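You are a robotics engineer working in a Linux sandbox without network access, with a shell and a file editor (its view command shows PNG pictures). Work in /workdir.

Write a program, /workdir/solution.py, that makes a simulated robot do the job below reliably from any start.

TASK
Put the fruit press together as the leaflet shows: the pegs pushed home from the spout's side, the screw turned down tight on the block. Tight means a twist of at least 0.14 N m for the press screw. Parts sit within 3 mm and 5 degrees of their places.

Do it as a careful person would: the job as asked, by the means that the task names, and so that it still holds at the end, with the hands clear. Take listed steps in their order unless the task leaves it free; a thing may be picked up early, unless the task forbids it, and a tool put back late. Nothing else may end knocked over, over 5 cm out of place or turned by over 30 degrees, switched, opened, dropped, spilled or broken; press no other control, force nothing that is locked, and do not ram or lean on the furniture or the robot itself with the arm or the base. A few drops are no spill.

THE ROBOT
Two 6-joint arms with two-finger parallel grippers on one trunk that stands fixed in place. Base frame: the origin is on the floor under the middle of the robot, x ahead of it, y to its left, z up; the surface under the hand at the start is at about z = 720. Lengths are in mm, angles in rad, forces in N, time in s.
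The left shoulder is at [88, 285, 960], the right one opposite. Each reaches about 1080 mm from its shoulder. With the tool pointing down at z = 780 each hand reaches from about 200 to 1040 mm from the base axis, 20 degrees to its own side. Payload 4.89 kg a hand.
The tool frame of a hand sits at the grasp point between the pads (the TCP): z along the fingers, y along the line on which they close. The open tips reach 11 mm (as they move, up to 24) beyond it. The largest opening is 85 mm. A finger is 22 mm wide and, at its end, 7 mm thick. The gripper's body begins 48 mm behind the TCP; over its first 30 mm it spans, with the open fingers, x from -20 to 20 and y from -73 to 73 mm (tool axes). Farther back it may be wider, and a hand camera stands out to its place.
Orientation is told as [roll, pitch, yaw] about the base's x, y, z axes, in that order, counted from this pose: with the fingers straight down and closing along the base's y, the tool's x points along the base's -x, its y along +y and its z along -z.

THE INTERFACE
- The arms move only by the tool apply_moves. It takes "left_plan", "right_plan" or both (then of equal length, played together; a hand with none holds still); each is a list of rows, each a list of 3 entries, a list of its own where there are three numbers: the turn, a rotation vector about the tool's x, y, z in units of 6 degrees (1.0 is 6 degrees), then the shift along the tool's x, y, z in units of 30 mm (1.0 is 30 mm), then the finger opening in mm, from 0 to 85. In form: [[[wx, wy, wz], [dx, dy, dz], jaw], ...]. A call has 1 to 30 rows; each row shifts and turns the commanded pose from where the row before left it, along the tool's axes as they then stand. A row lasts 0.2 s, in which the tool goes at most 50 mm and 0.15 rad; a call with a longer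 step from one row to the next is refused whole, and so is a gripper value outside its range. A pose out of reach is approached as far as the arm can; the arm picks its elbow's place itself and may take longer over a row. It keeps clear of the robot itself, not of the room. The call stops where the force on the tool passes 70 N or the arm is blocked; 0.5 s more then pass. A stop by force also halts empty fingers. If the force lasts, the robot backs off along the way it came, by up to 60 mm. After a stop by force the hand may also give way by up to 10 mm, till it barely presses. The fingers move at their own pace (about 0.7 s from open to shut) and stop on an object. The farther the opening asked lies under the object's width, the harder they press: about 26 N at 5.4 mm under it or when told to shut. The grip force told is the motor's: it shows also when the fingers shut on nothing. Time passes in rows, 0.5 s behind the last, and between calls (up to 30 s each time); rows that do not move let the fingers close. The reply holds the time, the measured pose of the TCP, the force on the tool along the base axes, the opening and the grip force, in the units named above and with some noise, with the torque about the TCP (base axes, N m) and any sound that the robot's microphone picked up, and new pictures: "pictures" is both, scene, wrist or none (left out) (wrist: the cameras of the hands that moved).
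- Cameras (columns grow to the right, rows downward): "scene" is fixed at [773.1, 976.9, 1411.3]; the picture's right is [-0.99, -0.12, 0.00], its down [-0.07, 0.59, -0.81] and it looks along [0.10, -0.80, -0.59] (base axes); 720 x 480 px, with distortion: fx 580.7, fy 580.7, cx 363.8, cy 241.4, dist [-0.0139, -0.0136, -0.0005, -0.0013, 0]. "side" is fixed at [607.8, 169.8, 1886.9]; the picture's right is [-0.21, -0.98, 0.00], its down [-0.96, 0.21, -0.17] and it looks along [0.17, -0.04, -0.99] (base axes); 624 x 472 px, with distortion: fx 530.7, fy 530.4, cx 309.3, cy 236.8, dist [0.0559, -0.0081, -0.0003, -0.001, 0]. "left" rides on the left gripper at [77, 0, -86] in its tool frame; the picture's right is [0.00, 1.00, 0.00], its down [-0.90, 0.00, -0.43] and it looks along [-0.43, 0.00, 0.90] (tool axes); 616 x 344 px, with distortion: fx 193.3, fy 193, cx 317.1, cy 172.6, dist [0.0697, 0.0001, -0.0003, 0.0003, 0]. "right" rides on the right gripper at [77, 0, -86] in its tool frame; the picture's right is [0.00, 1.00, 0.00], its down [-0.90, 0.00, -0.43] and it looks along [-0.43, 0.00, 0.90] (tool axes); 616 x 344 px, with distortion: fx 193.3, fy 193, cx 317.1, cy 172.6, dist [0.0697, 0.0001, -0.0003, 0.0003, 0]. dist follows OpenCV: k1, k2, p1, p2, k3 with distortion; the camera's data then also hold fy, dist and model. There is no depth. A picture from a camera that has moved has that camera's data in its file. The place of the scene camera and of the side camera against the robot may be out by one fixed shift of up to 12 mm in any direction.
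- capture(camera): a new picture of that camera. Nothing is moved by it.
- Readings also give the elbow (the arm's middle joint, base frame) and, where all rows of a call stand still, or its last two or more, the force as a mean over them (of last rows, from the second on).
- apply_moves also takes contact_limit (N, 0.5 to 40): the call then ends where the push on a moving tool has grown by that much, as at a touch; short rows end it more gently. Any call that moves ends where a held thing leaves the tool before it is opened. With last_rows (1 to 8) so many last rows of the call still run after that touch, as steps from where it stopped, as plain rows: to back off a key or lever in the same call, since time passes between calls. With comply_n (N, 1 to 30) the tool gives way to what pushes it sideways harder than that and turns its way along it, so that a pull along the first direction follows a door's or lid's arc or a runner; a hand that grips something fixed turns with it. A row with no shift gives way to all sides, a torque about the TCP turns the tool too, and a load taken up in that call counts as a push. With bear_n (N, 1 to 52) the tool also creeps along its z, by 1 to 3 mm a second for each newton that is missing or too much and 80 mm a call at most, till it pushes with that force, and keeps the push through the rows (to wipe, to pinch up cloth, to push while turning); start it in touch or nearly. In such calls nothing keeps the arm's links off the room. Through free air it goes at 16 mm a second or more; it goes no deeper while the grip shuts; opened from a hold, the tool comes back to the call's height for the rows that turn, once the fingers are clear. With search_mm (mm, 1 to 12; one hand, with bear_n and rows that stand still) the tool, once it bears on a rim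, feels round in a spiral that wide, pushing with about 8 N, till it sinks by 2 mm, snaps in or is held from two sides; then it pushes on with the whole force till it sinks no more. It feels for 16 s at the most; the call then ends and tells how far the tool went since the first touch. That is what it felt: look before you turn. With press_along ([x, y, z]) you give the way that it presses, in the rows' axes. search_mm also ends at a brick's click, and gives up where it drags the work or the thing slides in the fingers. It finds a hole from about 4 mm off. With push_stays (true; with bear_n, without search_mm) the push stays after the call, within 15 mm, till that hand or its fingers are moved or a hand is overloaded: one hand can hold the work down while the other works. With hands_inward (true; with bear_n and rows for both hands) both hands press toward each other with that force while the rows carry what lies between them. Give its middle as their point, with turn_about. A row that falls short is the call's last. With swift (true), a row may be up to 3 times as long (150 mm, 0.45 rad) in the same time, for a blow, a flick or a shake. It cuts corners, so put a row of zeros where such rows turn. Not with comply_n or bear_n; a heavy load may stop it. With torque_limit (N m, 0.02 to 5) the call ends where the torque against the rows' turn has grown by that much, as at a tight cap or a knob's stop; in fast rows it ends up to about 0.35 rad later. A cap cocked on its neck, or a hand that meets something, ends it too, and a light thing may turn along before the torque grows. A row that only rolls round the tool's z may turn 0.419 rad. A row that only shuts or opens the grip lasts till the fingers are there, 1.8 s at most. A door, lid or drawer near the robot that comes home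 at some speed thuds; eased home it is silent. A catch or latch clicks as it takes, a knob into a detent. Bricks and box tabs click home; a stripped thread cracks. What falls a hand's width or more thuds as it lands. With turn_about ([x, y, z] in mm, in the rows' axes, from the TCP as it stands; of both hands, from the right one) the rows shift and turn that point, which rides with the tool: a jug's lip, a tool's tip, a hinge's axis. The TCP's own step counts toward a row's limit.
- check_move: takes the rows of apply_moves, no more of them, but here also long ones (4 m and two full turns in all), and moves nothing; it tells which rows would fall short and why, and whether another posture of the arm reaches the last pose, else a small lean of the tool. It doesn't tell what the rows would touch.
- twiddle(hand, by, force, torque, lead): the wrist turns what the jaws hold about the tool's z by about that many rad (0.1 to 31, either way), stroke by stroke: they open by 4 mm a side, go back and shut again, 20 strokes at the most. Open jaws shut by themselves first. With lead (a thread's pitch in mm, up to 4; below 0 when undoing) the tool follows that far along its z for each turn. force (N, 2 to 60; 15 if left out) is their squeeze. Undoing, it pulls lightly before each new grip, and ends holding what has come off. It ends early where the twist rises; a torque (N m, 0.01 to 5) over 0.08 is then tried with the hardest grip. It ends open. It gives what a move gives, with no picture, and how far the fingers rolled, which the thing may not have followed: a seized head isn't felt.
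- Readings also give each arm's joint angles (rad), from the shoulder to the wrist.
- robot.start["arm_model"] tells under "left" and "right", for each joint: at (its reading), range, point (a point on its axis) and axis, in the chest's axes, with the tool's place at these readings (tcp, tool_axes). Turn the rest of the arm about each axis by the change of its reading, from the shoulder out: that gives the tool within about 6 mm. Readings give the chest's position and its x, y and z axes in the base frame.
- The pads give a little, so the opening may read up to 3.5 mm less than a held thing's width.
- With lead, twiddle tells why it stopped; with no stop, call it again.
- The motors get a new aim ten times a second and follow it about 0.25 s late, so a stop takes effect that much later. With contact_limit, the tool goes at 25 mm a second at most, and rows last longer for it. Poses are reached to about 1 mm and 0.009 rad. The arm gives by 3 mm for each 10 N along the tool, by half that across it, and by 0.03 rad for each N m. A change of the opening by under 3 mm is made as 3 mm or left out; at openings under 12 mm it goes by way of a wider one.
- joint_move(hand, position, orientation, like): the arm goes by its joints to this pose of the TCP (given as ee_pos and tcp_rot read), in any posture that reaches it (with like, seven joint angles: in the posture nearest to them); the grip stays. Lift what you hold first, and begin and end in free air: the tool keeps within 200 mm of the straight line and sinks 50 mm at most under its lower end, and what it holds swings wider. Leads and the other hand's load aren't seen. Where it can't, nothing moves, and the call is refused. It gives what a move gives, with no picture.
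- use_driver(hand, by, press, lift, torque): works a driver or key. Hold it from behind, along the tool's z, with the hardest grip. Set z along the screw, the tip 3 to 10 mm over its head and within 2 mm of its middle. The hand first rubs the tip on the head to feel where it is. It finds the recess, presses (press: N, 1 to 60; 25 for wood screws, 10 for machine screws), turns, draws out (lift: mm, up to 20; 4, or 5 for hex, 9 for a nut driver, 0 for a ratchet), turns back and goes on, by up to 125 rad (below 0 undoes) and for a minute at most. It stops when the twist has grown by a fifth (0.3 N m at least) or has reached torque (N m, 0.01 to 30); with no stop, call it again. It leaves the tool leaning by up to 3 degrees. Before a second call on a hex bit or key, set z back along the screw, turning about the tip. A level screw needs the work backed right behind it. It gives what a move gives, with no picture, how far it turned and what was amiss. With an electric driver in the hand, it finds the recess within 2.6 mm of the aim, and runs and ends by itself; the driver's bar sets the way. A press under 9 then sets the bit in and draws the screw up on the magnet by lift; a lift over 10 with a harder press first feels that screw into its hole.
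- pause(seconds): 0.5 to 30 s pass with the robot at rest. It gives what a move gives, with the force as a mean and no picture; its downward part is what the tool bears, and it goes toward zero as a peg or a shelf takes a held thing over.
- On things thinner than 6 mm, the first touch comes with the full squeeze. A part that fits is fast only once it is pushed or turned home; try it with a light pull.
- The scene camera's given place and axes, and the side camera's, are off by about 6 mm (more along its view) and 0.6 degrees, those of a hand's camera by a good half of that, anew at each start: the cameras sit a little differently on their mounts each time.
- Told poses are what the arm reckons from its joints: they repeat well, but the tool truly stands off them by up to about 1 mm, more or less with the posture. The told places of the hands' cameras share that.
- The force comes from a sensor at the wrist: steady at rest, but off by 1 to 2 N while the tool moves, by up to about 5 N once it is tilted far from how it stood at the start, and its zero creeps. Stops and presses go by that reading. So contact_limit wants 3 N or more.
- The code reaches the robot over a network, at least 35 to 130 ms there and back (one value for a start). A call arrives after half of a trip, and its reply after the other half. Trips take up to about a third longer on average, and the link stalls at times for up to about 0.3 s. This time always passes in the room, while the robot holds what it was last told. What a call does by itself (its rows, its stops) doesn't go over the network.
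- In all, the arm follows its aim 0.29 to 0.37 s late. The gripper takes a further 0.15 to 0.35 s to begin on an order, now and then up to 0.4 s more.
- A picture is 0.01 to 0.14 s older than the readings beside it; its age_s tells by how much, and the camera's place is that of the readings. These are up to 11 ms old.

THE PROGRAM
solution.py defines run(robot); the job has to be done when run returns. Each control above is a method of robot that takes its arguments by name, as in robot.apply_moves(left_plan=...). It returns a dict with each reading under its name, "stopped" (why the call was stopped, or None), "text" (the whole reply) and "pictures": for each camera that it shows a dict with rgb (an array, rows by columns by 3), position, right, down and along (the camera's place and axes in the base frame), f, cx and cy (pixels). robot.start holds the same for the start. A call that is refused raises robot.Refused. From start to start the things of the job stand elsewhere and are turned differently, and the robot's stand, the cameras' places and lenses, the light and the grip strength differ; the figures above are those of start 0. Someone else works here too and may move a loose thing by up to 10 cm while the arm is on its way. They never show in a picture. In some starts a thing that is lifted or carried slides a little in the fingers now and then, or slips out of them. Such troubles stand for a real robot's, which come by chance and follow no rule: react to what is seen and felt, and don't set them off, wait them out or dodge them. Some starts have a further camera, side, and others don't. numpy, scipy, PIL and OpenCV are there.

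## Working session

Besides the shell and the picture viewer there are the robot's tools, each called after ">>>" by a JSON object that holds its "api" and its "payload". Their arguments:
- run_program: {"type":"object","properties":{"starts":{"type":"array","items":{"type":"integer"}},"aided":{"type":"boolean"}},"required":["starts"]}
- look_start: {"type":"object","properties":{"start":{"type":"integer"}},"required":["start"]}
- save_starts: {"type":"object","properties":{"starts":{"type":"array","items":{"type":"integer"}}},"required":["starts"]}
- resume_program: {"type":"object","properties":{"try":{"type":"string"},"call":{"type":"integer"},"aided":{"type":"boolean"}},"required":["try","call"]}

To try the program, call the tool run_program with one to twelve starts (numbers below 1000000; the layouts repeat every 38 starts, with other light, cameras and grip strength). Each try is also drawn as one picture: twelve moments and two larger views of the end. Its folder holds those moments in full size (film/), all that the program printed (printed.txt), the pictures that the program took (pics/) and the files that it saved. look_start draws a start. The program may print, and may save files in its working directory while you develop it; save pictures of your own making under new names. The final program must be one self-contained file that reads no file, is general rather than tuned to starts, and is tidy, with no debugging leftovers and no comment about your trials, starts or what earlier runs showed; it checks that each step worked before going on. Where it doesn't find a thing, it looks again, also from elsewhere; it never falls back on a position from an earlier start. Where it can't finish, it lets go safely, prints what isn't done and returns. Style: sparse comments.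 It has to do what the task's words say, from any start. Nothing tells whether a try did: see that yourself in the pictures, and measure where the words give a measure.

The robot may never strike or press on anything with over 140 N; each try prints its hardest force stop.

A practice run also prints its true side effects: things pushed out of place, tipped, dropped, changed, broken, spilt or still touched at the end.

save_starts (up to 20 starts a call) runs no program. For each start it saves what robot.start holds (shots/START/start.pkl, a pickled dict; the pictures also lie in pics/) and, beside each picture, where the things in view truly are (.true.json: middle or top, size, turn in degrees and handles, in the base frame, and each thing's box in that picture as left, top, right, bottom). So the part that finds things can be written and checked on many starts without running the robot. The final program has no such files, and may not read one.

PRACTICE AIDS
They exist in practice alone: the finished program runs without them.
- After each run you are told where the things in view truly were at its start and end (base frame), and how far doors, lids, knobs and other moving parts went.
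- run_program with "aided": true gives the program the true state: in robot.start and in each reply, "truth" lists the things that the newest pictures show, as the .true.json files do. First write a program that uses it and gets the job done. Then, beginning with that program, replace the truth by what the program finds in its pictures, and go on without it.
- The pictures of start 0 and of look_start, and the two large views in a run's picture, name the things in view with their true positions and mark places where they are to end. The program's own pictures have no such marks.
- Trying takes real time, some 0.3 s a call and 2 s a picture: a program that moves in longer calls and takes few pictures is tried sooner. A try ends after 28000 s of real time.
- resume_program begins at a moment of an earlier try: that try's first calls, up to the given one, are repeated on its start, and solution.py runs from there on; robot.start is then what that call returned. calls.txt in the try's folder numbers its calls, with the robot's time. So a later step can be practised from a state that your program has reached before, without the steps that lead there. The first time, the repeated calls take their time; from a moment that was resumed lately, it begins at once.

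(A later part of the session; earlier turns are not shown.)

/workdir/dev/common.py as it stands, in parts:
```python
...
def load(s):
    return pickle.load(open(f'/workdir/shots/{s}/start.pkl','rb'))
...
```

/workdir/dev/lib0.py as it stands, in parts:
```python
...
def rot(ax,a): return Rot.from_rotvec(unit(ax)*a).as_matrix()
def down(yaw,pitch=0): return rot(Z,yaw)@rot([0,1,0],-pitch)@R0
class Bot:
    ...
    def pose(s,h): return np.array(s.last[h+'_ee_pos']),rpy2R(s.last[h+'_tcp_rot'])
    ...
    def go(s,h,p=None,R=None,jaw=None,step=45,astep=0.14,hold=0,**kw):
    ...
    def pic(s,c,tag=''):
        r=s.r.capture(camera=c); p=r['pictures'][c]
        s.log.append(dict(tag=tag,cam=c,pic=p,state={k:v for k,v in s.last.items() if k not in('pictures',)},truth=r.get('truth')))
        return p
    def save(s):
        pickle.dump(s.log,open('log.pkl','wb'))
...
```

View /workdir/dev/v/a.png

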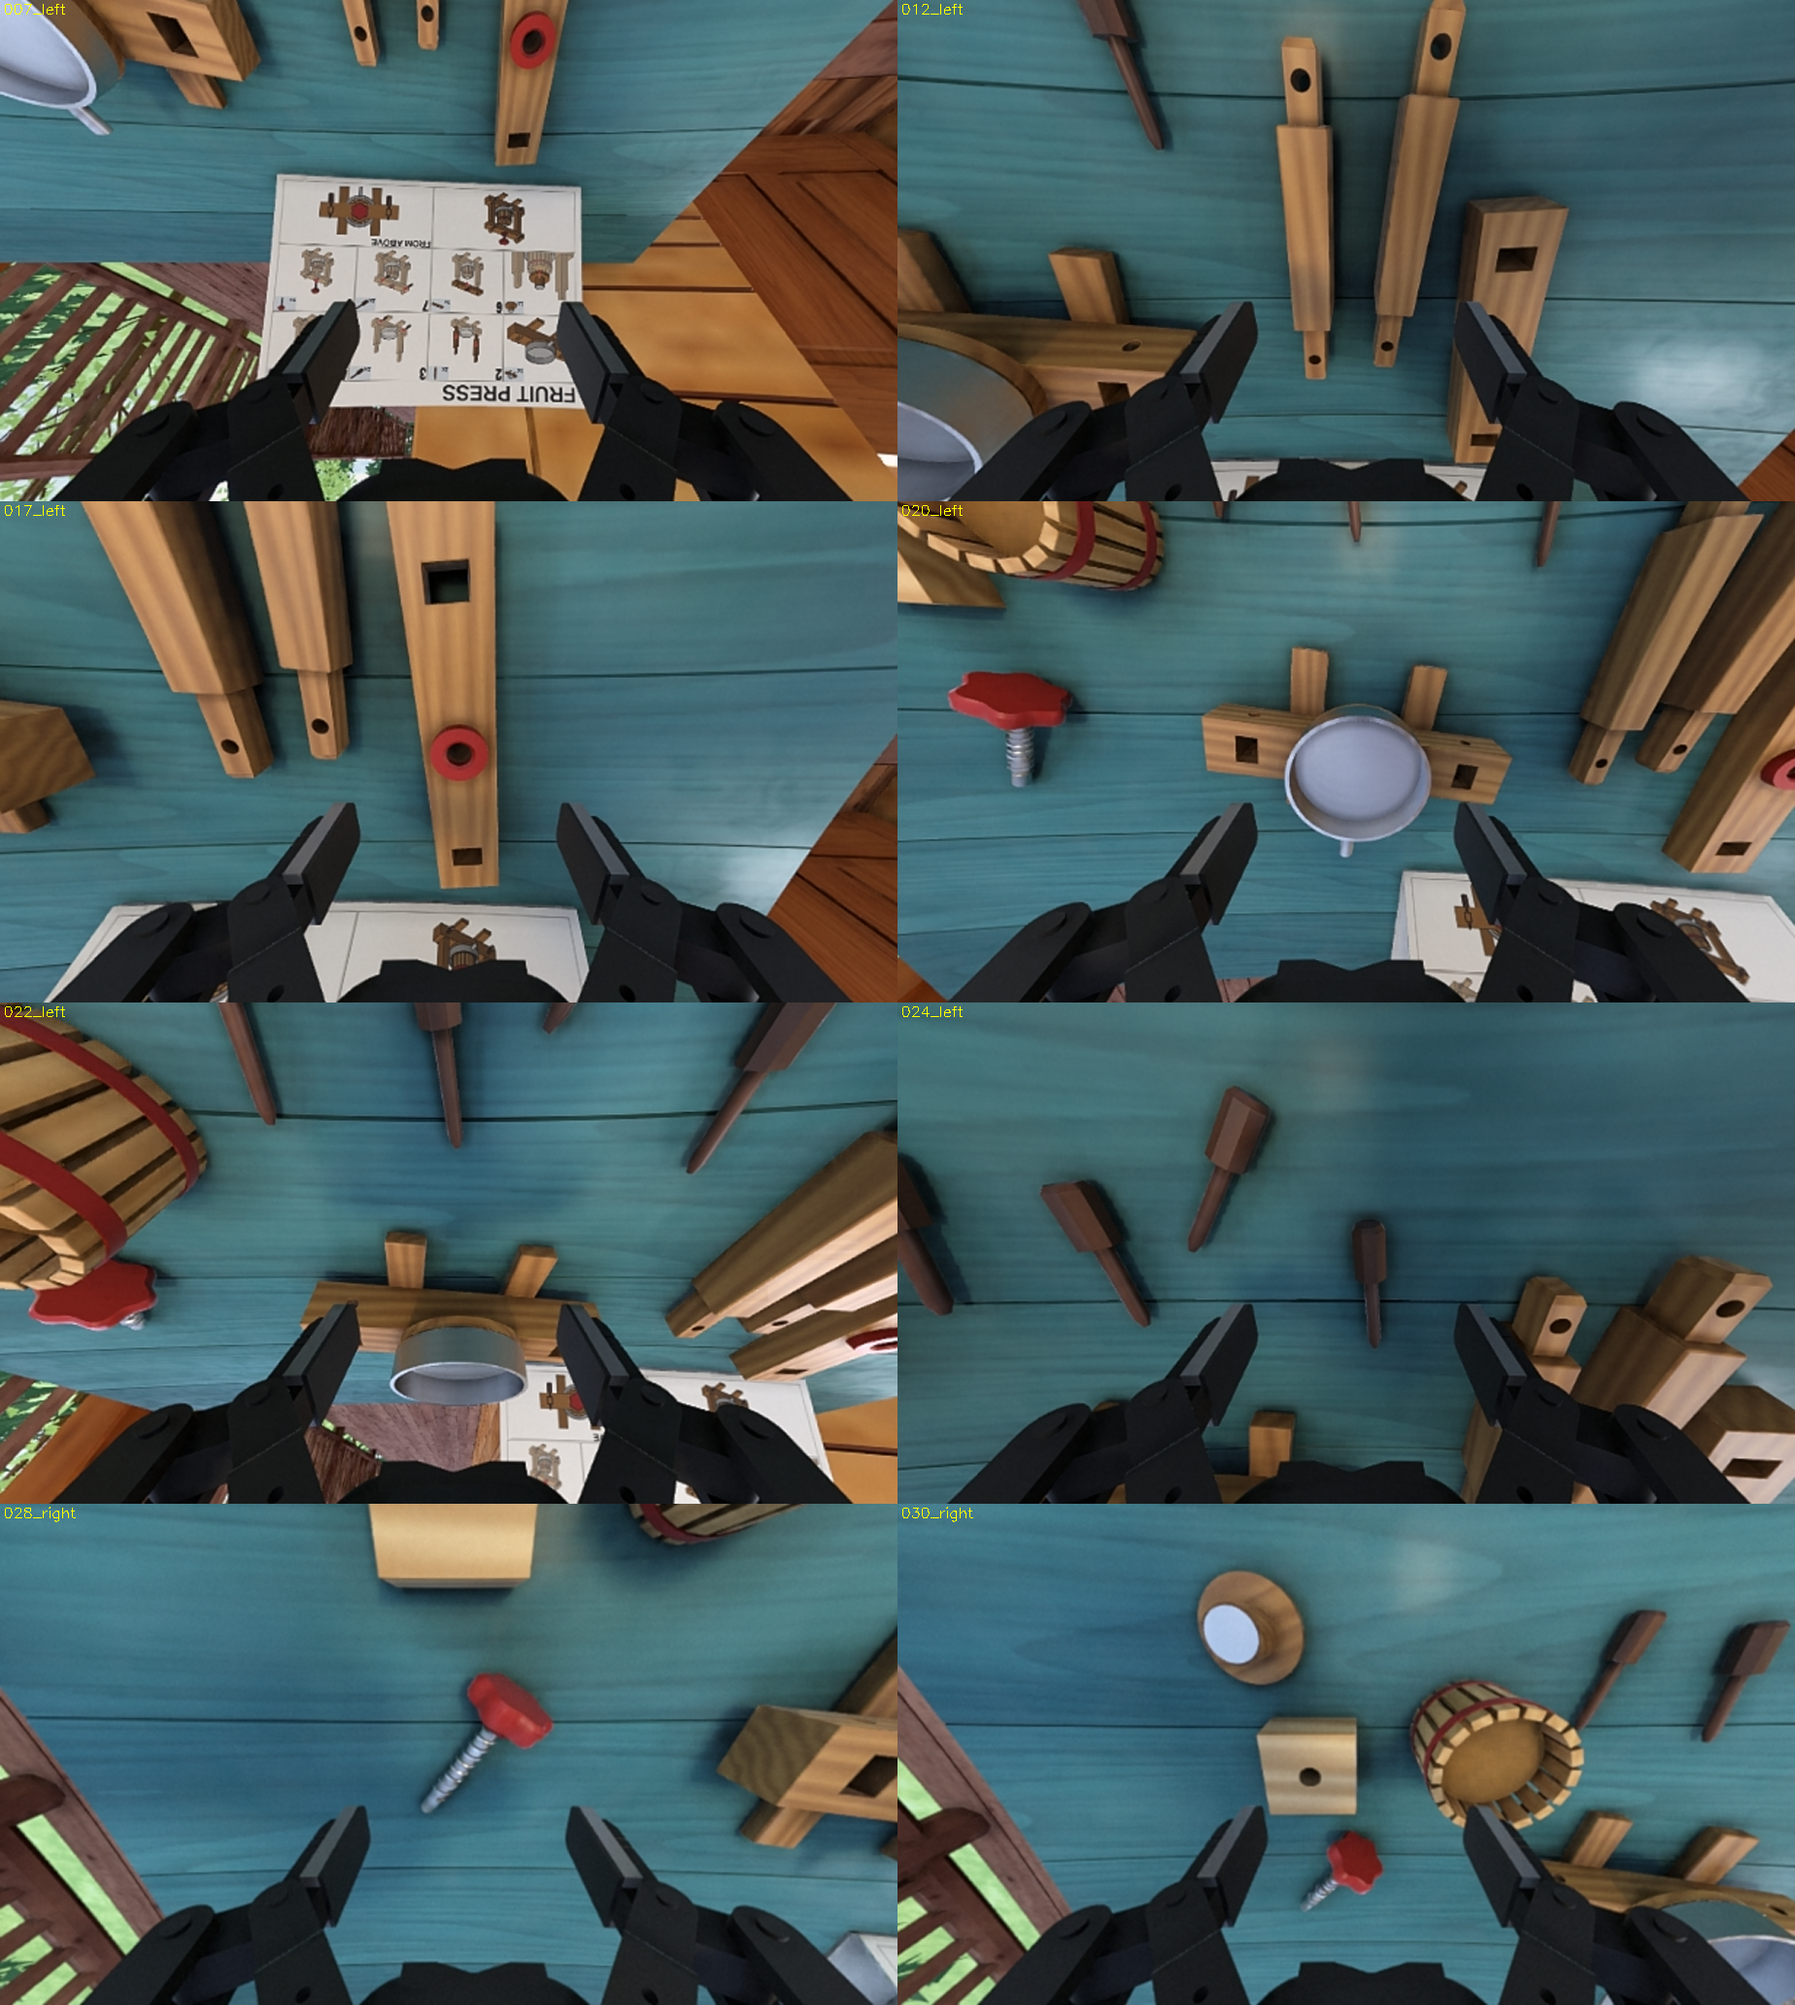

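View /workdir/dev/v/b.png

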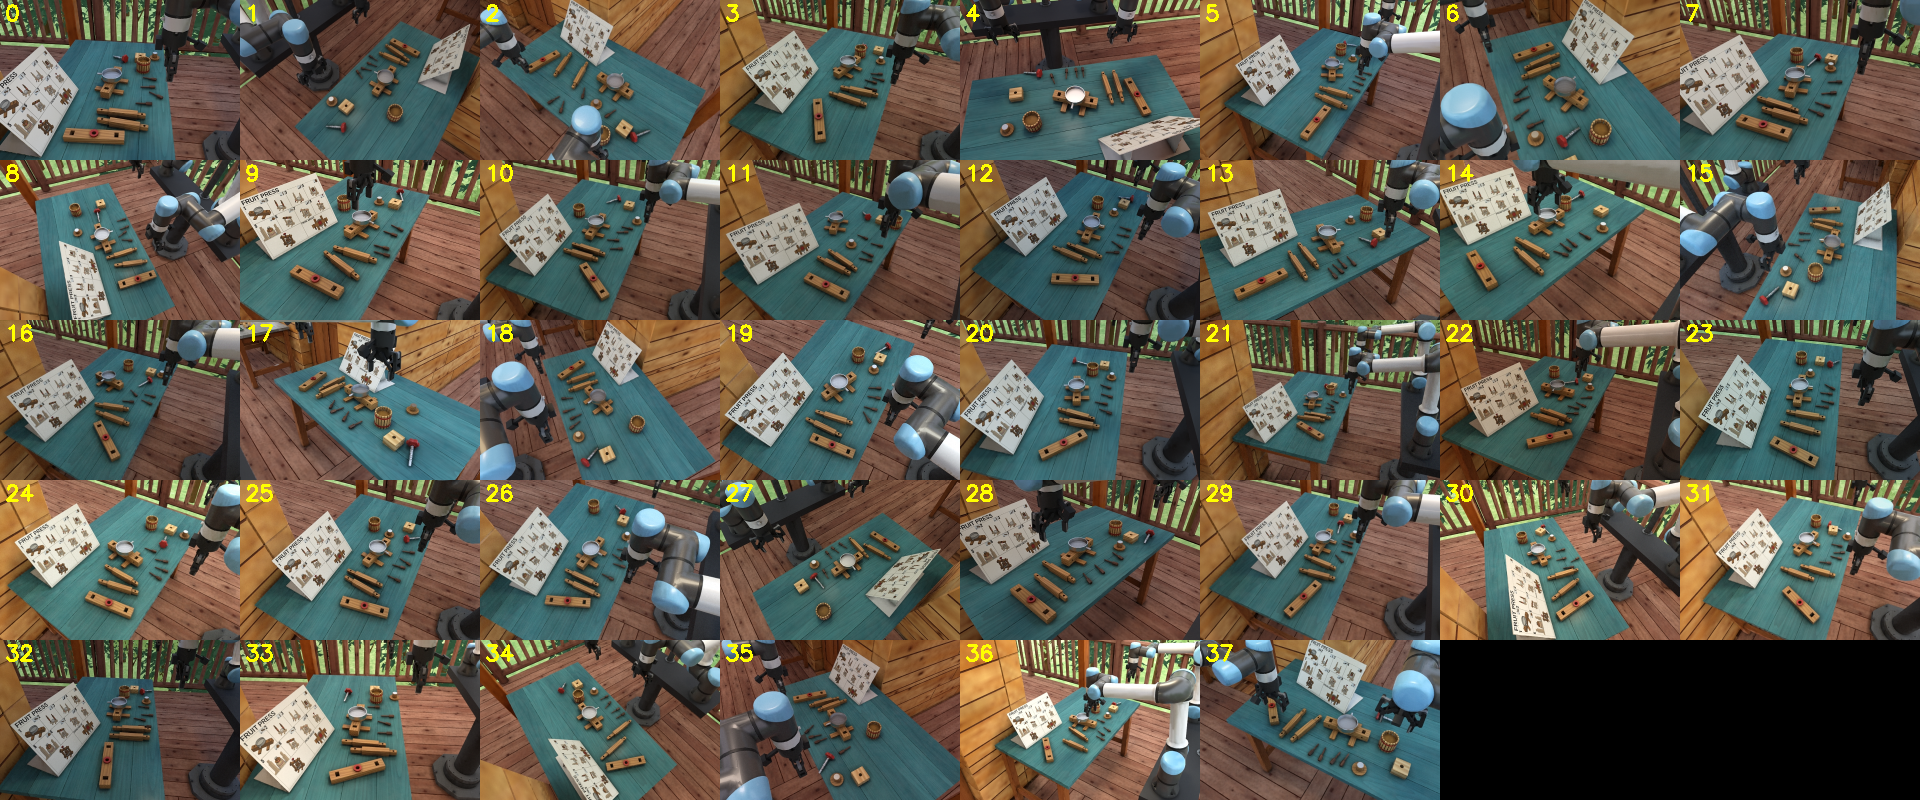

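```bash
cd /workdir; cat > dev/e2.py <<'E'
def run(robot):
    b=Bot(robot)
    T={}
    for t in robot.start['truth']: T.setdefault(t['name'],[]).append(np.array(t['centre']))
    def views(h,c,tag,lst,safe=900):
        for dist,yaw,pitch in lst:
            R=down(yaw,pitch)
            cam=c-R@np.array([-0.431,0,0.9024])*dist
            p=cam-R@np.array([77,0,-86.])
            if p[2]<770: print('skip',tag,p); continue
            q,_=b.pose(h)
            b.go(h,[q[0],q[1],max(q[2],safe)])
            b.go(h,[p[0],p[1],max(p[2],safe)],R)
            b.go(h,p,R,hold=1); b.pic(h,tag)
    b.go('right',[600,-450,1050])
    b.go('left',[700,400,950],down(0,0.6))
    for y in (560,480,400,320):
        b.go('left',[1000,y,900],down(0,0.55)); b.pic('left','leaf')
    views('left',T['press beam'][0],'beam',[(200,0,-0.3),(190,0,0.3),(170,0.5,0.5),(170,-0.5,0.5),(170,1.5,0),(170,-1.5,0)])
    c=T['press post'][0]/2+T['press post'][1]/2
    views('left',c,'post',[(180,0,-0.44),(180,1.5,-0.3),(180,-1.5,-0.3),(200,1.5,0.3),(200,-1.5,0.3),(180,0,0)])
    c=T['press base'][0]
    views('left',c,'base',[(200,0,0),(230,0.5,0.4),(230,0,0.55),(220,0.9,0.6),(230,-1.0,0.4),(190,-1.2,-0.3),(190,0.5,-0.2)])
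    c=T['press peg'][1]
    views('left',c,'peg',[(140,0,-0.44),(150,1.5,0),(150,-1.5,0),(160,0,0.2)])
    b.go('left',[600,450,1050],down(0,0))
    views('right',T['press screw'][0],'screw',[(150,0,0),(160,0.6,0.3),(160,-0.9,0.3),(150,-0.9,-0.3),(150,1.5,0)])
    views('right',T['slatted basket'][0],'basket',[(190,0,0),(200,-0.6,0.4),(170,1.2,-0.3),(200,1.2,0.4)])
    views('right',T['pressing block'][0],'block',[(160,0,-0.3),(180,0,0.4),(180,-1,0.4)])
    views('right',T['screw block'][0],'stand',[(160,0,-0.44),(180,0,0.4),(180,1,0.4)])
    views('right',T['press base'][0],'baser',[(200,0.3,0),(230,1.2,0.4),(200,1.5,-0.3)])
    b.save()
E
cat dev/lib0.py dev/e2.py > solution.py
```

```text
(no output)
```

>>> {"api": "run_program", "payload": {"starts": [5], "aided": true}}

```text
start 5: the program ran to its end; ended at 228 s after 171 calls; force stops 0; side effects: none; picture: runs/004_start5/film.png
truly, at the start (base frame, mm): press base middle [856.0, 37.0, 764.0], turned -62.0 degrees; press post middle [724.0, 239.0, 738.0], turned -83.0 degrees; press post middle [713.0, 325.0, 738.0], turned -91.0 degrees; press peg middle [631.0, 143.0, 728.0], turned -88.0 degrees; press peg middle [638.0, 67.0, 728.0], turned -92.0 degrees; press peg middle [648.0, 2.0, 728.0], turned -92.0 degrees; press peg middle [630.0, -67.0, 728.0], turned -85.0 degrees; slatted basket middle [913.0, -218.0, 760.0], turned 137.0 degrees; pressing block middle [789.0, -183.0, 743.0], turned -179.0 degrees; press beam middle [701.0, 510.0, 739.0], turned -91.0 degrees; press screw middle [898.0, -369.0, 737.0], turned -146.0 degrees; screw block middle [740.0, -290.0, 740.0], turned -90.0 degrees
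truly, at the end (base frame, mm): press base middle [856.0, 37.0, 764.0], turned -62.0 degrees; press post middle [724.0, 239.0, 738.0], turned -83.0 degrees; press post middle [713.0, 325.0, 738.0], turned -91.0 degrees; press peg middle [631.0, 143.0, 728.0], turned -88.0 degrees; press peg middle [638.0, 67.0, 728.0], turned -92.0 degrees; press peg middle [648.0, 2.0, 728.0], turned -92.0 degrees; press peg middle [630.0, -67.0, 728.0], turned -85.0 degrees; slatted basket middle [913.0, -218.0, 760.0], turned 137.0 degrees; pressing block middle [789.0, -183.0, 743.0], turned -179.0 degrees; press beam middle [701.0, 510.0, 739.0], turned -91.0 degrees; press screw middle [898.0, -369.0, 737.0], turned -146.0 degrees; screw block middle [740.0, -290.0, 740.0], turned -90.0 degrees
23] F [0.8, 1.2, 0.9] T [-0.11, 0.15, -0.02] w 85.2 0.1 None
right t 200.6 p [ 771.9 -157.   900.3] err [-0.5  0.6  0.3] [ 0.09 -0.13  0.07] F [0.0, 1.2, 0.5] T [-0.13, 0.01, 0.0] w 85.2 0.0 None
right t 203.3 p [ 772.2 -289.9  900.1] err [0.1 0.1 0.1] [0.1  0.   0.07] F [-0.3, 0.4, -0.5] T [-0.03, 0.02, 0.04] w 85.2 0.0 None
right t 204.9 p [ 772.8 -290.5  789.4] err [ 0.7 -0.5  0. ] [-0.1  -0.    0.05] F [-0.5, 0.5, 0.1] T [-0.05, -0.06, 0.07] w 85.2 0.0 None
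right t 206.3 p [ 771.6 -290.4  900.3] err [-1.2  0.1  0.3] [-0.16 -0.11 -0.04] F [-0.4, -0.4, -0.2] T [0.05, -0.05, 0.0] w 85.2 0.1 None
right t 208.2 p [ 710.2 -290.1  900. ] err [ 0.5 -0.1  0. ] [ 0.    0.23 -0.11] F [0.3, 1.2, 0.5] T [-0.12, 0.07, -0.09] w 85.2 0.1 None
right t 209.6 p [ 709.9 -289.5  810. ] err [ 0.2  0.5 -0.2] [-0.26 -0.17 -0.11] F [0.3, 0.5, 1.1] T [-0.03, 0.1, -0.03] w 85.2 0.1 None
right t 210.8 p [ 710.4 -289.8  900.3] err [ 0.5 -0.3  0.3] [ 0.05 -0.11 -0.09] F [-0.3, 0.6, 0.2] T [-0.05, -0.04, -0.08] w 85.2 0.0 None
right t 213.1 p [ 723.6 -315.6  899.4] err [-0.  -0.1 -0.6] [0.36 0.46 0.47] F [0.4, 0.2, 0.1] T [-0.01, 0.05, -0.06] w 85.2 0.0 None
right t 214.4 p [ 723.7 -316.   809.8] err [ 0.1 -0.5 -0.4] [ 0.03 -0.27 -0.2 ] F [-0.3, -0.6, 0.7] T [0.07, -0.04, -0.05] w 85.2 0.1 None
right t 215.8 p [ 723.7 -316.1  900.3] err [ 0.  -0.1  0.3] [-0.07  0.11 -0.03] F [0.1, -0.6, -0.3] T [0.11, -0.02, -0.07] w 85.2 0.1 None
right t 218.7 p [845.9  34.4 899.3] err [-1.3  0.1 -0.7] [ 0.12 -0.38  0.11] F [-0.2, 0.0, 0.7] T [0.0, -0.01, 0.01] w 85.2 0.1 None
right t 219.8 p [848.2  34.6 859.4] err [1.  0.3 0.9] [-0.07  0.04  0.23] F [0.5, 0.3, 0.2] T [-0.03, 0.08, 0.01] w 85.2 0.0 None
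right t 220.8 p [847.2  34.1 888.7] err [ -1.   -0.5 -11.3] [ 0.02 -0.05 -0.  ] F [-0.2, 1.3, -0.2] T [-0.17, -0.03, -0.01] w 85.2 0.0 None
right t 222.9 p [830.7 -26.1 901.1] err [-0.8  0.   1.1] [ 0.04  0.1  -0.3 ] F [0.1, 0.4, -0.1] T [-0.03, -0.01, -0.09] w 85.2 0.0 None
right t 224.1 p [832.2 -26.5 866.7] err [ 0.7 -0.4 -0.6] [-0.04 -0.1   0.07] F [0.5, -0.1, 0.5] T [0.01, 0.06, -0.04] w 85.2 0.0 None
right t 225.1 p [832.3 -26.5 899.9] err [ 0.1  0.  -0.1] [0. 0. 0.] F [0.4, -0.5, -1.3] T [0.17, -0.02, -0.06] w 85.2 0.1 None
right t 226.7 p [847.3  26.5 899.7] err [-10.1 -29.6  -0.3] [14.47 -3.45 -6.16] F [0.8, 0.1, 0.4] T [-0.01, 0.1, 0.01] w 85.2 0.1 None
right t 227.6 p [845.5  26.2 897.5] err [-11.9 -29.9  40.5] [14.05 -3.62 -5.65] F [-0.2, 0.4, 0.7] T [-0.03, -0.01, 0.0] w 85.2 0.1 None
```

```bash
cd /workdir; cat > dev/showlog.py <<'E'
import sys,pickle,cv2,numpy as np
L=pickle.load(open(sys.argv[1],'rb')); tags=sys.argv[2].split(','); cols=int(sys.argv[3]); sc=float(sys.argv[4]); 
ims=[]
for i,e in enumerate(L):
    if e['tag'] in tags or str(i) in tags:
        im=e['pic']['rgb'][:,:,::-1].copy()
        im=cv2.resize(im,(int(616*sc),int(344*sc)),interpolation=cv2.INTER_CUBIC if sc>=1 else cv2.INTER_AREA)
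        cv2.putText(im,f"{i} {e['tag']}",(3,14),0,0.5,(0,255,255),1); ims.append(im)
while len(ims)%cols: ims.append(ims[0]*0)
cv2.imwrite('dev/v/a.png',np.vstack([np.hstack(ims[i:i+cols]) for i in range(0,len(ims),cols)]))
E
python3 - <<'E'
import pickle,cv2,numpy as np
L=pickle.load(open('runs/004_start5/log.pkl','rb'))
print([(i,e['tag']) for i,e in enumerate(L)])
ims=[cv2.resize(cv2.rotate(L[i]['pic']['rgb'][:,:,::-1],cv2.ROTATE_180)[30:260,110:500],None,fx=2,fy=2,interpolation=cv2.INTER_CUBIC) for i in (0,1,2,3)]
cv2.imwrite('dev/v/b.png',np.vstack([np.hstack(ims[:2]),np.hstack(ims[2:])]))
E
python3 dev/showlog.py runs/004_start5/log.pkl beam,post,base 3 0.9
```

```text
[(0, 'leaf'), (1, 'leaf'), (2, 'leaf'), (3, 'leaf'), (4, 'beam'), (5, 'beam'), (6, 'beam'), (7, 'beam'), (8, 'beam'), (9, 'beam'), (10, 'post'), (11, 'post'), (12, 'post'), (13, 'post'), (14, 'post'), (15, 'post'), (16, 'base'), (17, 'base'), (18, 'base'), (19, 'base'), (20, 'base'), (21, 'base'), (22, 'base'), (23, 'peg'), (24, 'peg'), (25, 'peg'), (26, 'screw'), (27, 'screw'), (28, 'screw'), (29, 'screw'), (30, 'screw'), (31, 'basket'), (32, 'basket'), (33, 'basket'), (34, 'basket'), (35, 'block'), (36, 'block'), (37, 'block'), (38, 'stand'), (39, 'stand'), (40, 'stand'), (41, 'baser'), (42, 'baser'), (43, 'baser')]
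```

View /workdir/dev/v/b.png

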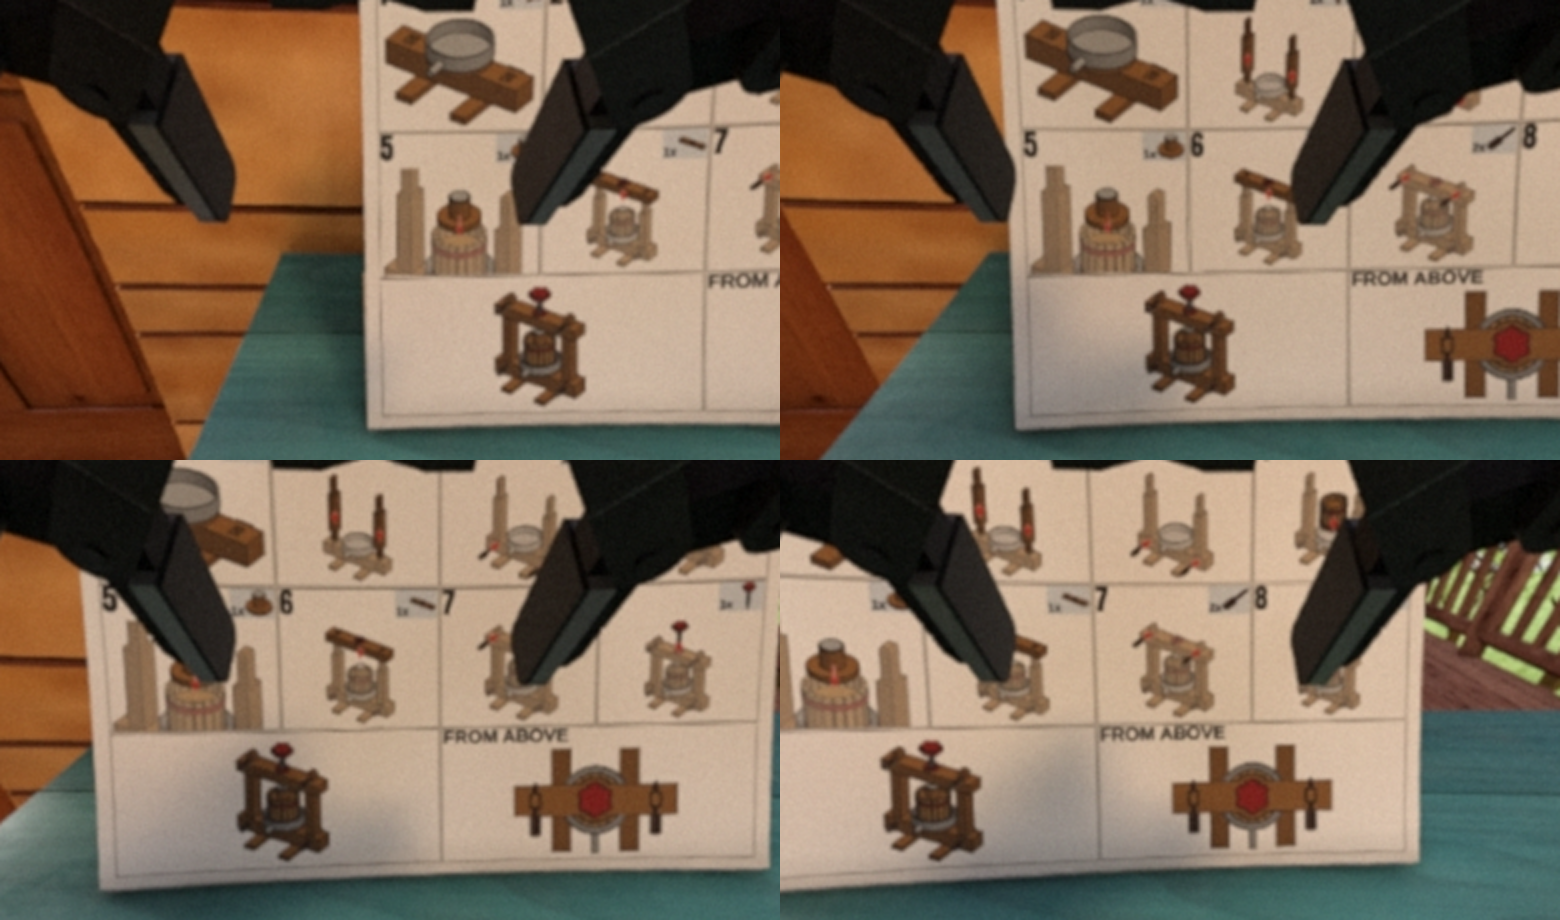

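View /workdir/dev/v/a.png

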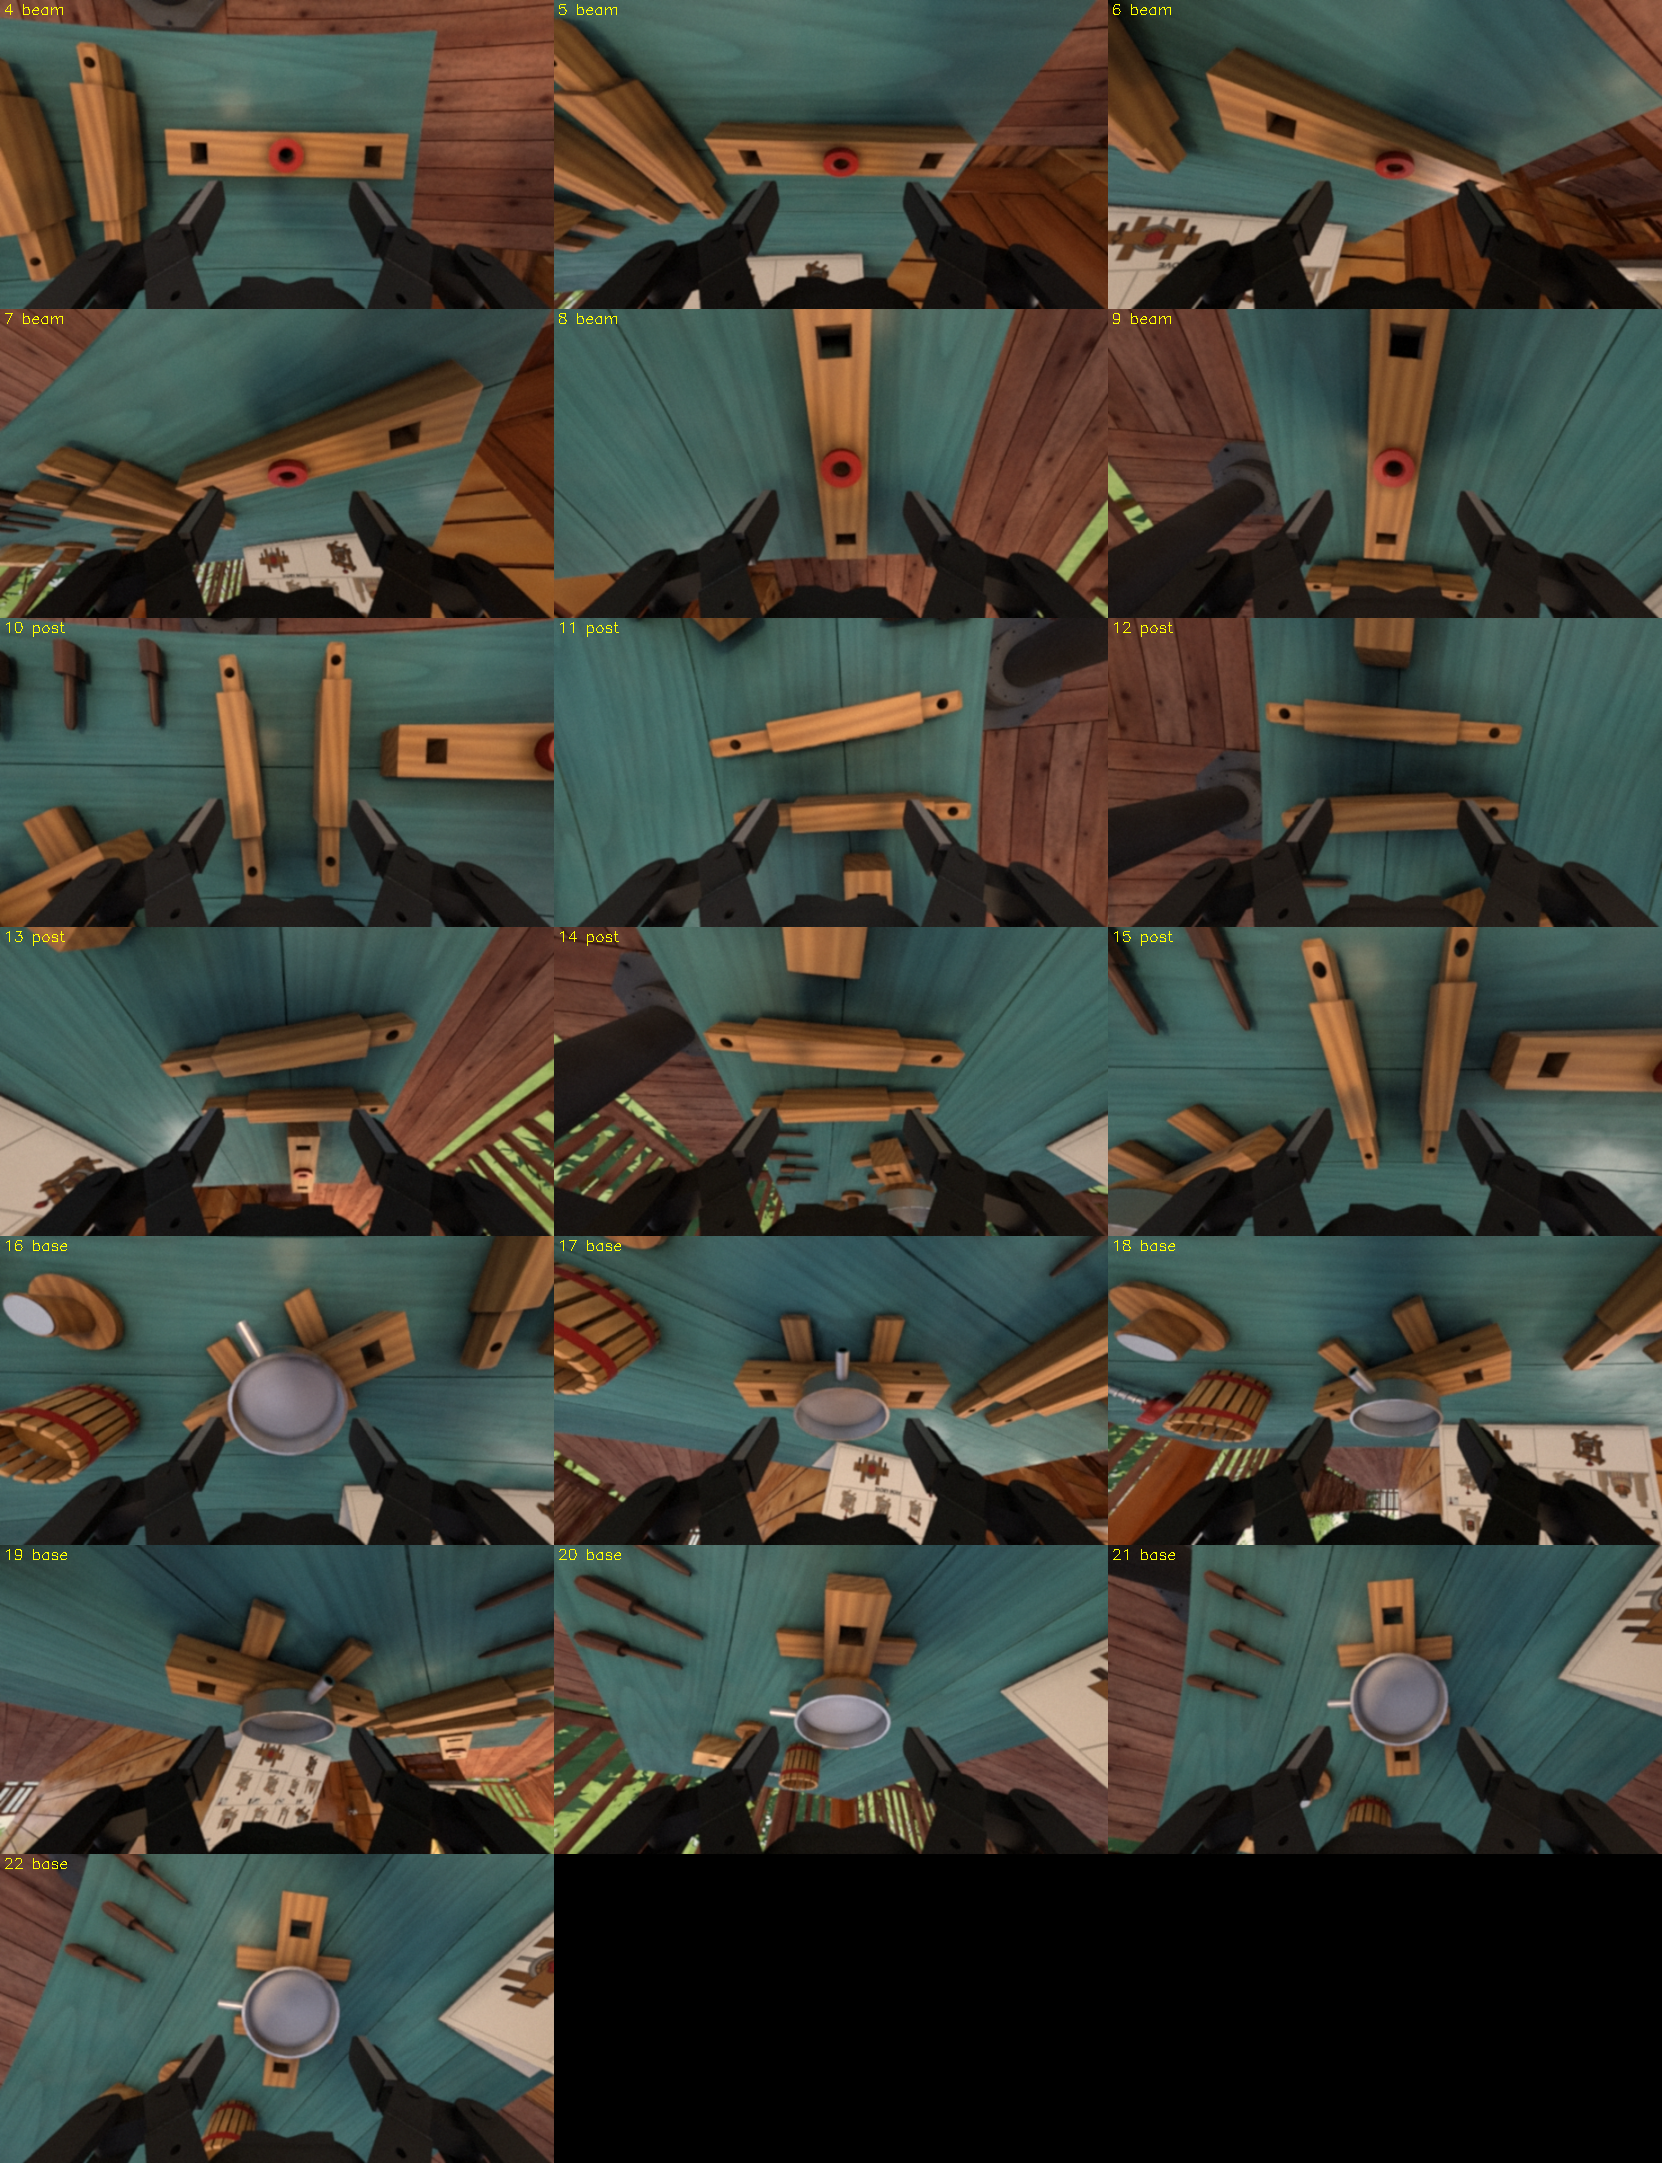

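```bash
cd /workdir; python3 - <<'E'
import pickle,cv2,numpy as np
L=pickle.load(open('runs/004_start5/log.pkl','rb'))
ims=[]
for i in range(23,43):
    im=cv2.resize(L[i]['pic']['rgb'][:,:,::-1][75:265,215:420],None,fx=1.8,fy=1.8,interpolation=cv2.INTER_CUBIC)
    cv2.putText(im,str(i),(3,14),0,0.5,(0,255,255),1);ims.append(im)
cv2.imwrite('dev/v/b.png',np.vstack([np.hstack(ims[i:i+5]) for i in range(0,20,5)]))
E
```

```text
(no output)
```

View /workdir/dev/v/b.png

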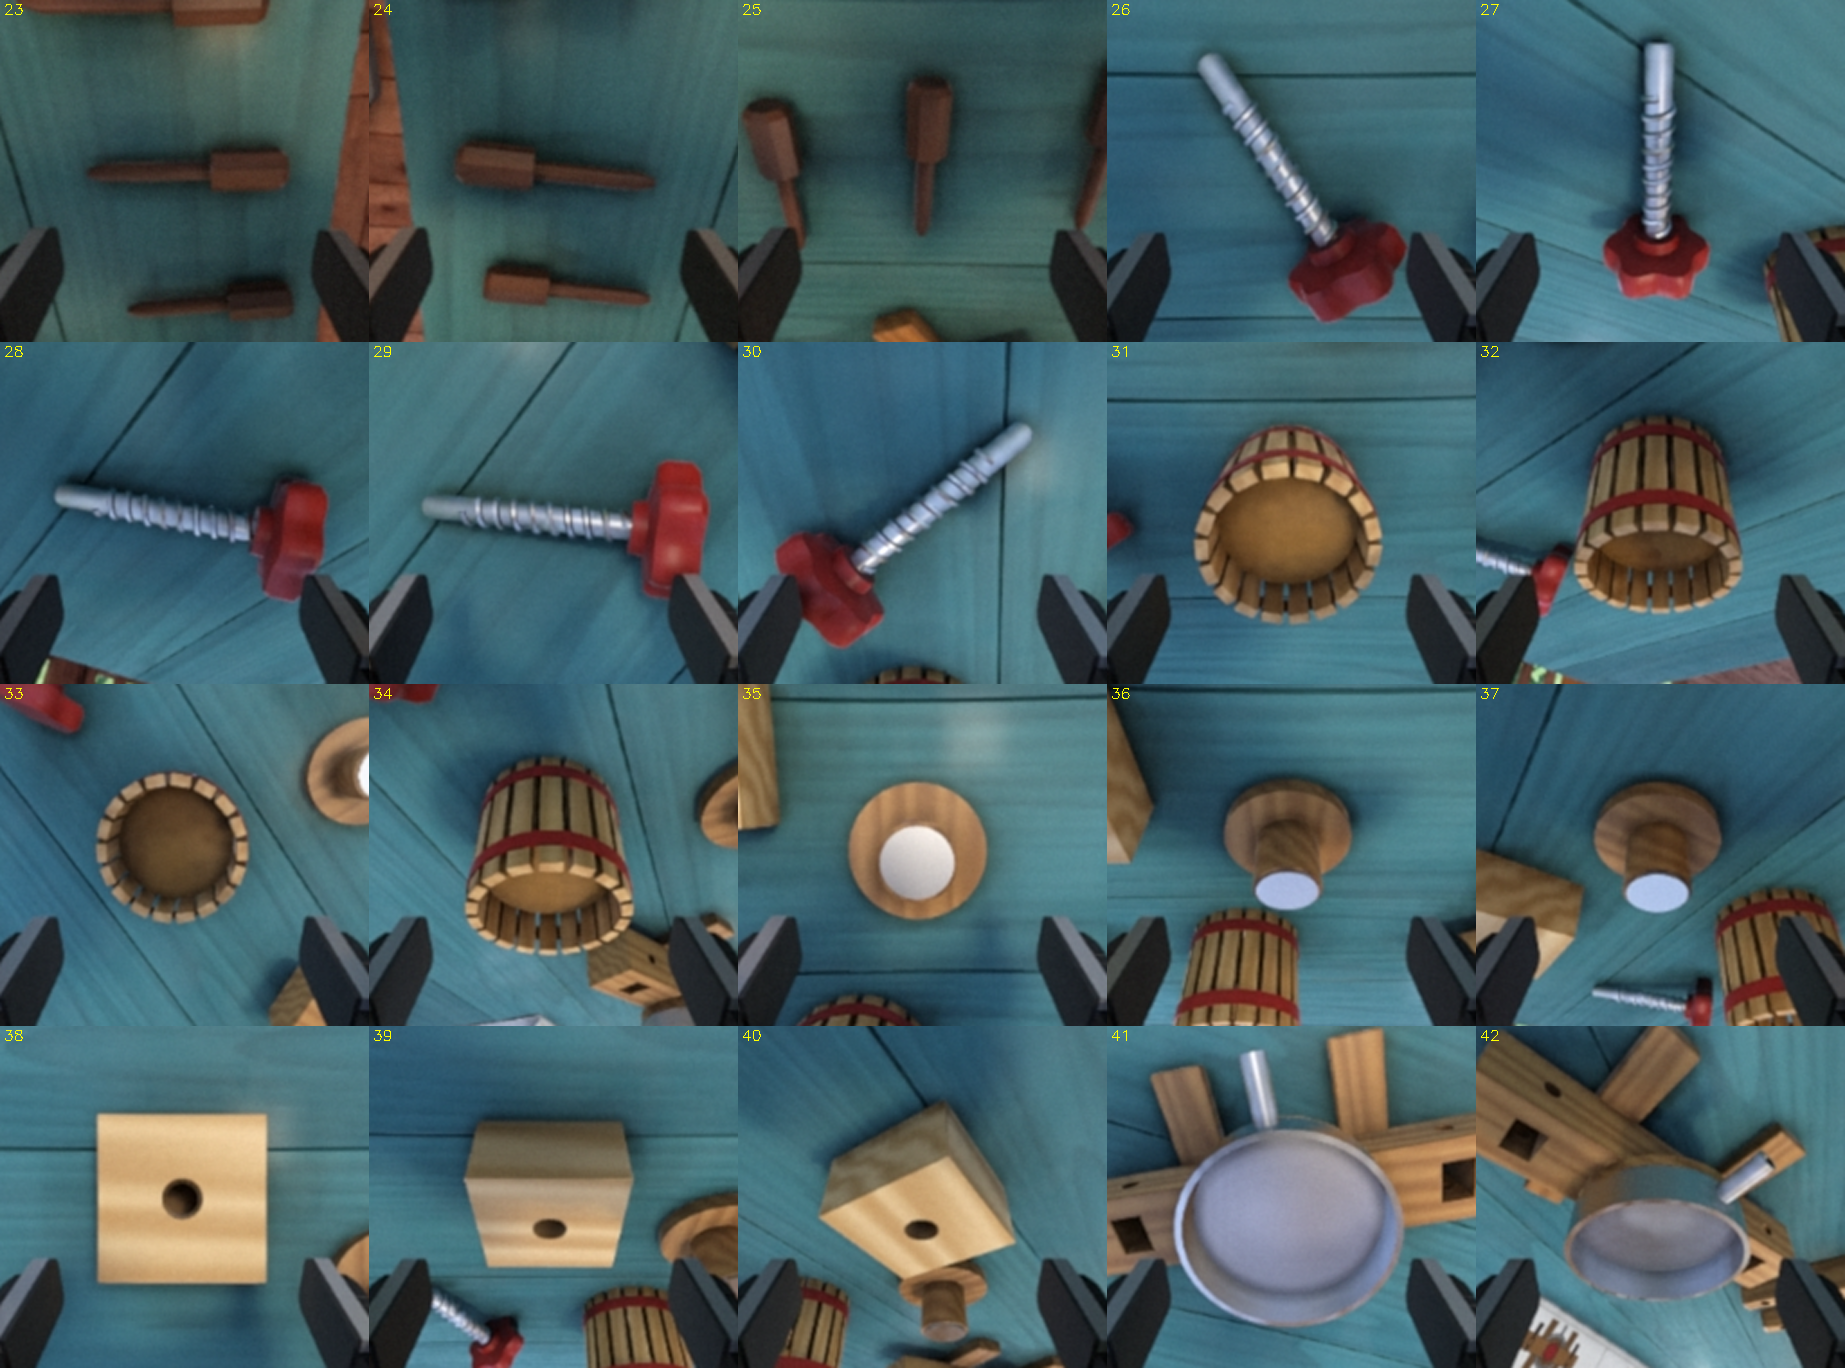

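```bash
cd /workdir; cat > dev/e3.py <<'E'
def run(robot):
    b=Bot(robot)
    def tr(n):
        r=robot.capture(camera='side')
        return [t for t in r['truth'] if t['name']==n]
    t=tr('press base')[0]; c=np.array(t['centre']); yaw=np.radians(t['yaw'])
    u=np.array([np.cos(yaw),np.sin(yaw),0]); sp=np.array([np.sin(yaw),-np.cos(yaw),0])
    c=c-sp*6.5
    b.go('right',[600,-450,1050])
    g=c+u*51; 
    R=down(yaw-np.pi/2)
    b.go('left',[g[0],g[1],900],R,jaw=30)
    b.go('left',[g[0],g[1],830],R,hold=2)
    b.go('left',[g[0],g[1],806],R,contact_limit=5)
    b.pic('left','a')
    b.go('left',jaw=0,hold=5)
    print(robot.pause(seconds=1)['text'])
    b.pic('left','b')
    for z in (810,815,825,850):
        b.go('left',[g[0],g[1],z],R,hold=3)
        print(tr('press base'))
    b.pic('left','c')
    b.go('left',[g[0]-0,g[1],900],R,hold=3)
    for k in range(1,7):
        a=k*np.pi/6
        g2=c+rot(Z,a)@u*51+np.array([-40,0,0])
        b.go('left',[g2[0],g2[1],900],rot(Z,a)@R)
    print(tr('press base'))
    b.pic('left','d')
    b.go('left',[g2[0],g2[1],820])
    b.go('left',[g2[0],g2[1],800],contact_limit=10)
    b.go('left',jaw=30,hold=4)
    b.go('left',[g2[0],g2[1],900])
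    print(tr('press base'))
    b.save()
E
cat dev/lib0.py dev/e3.py > solution.py
```

```text
(no output)
```

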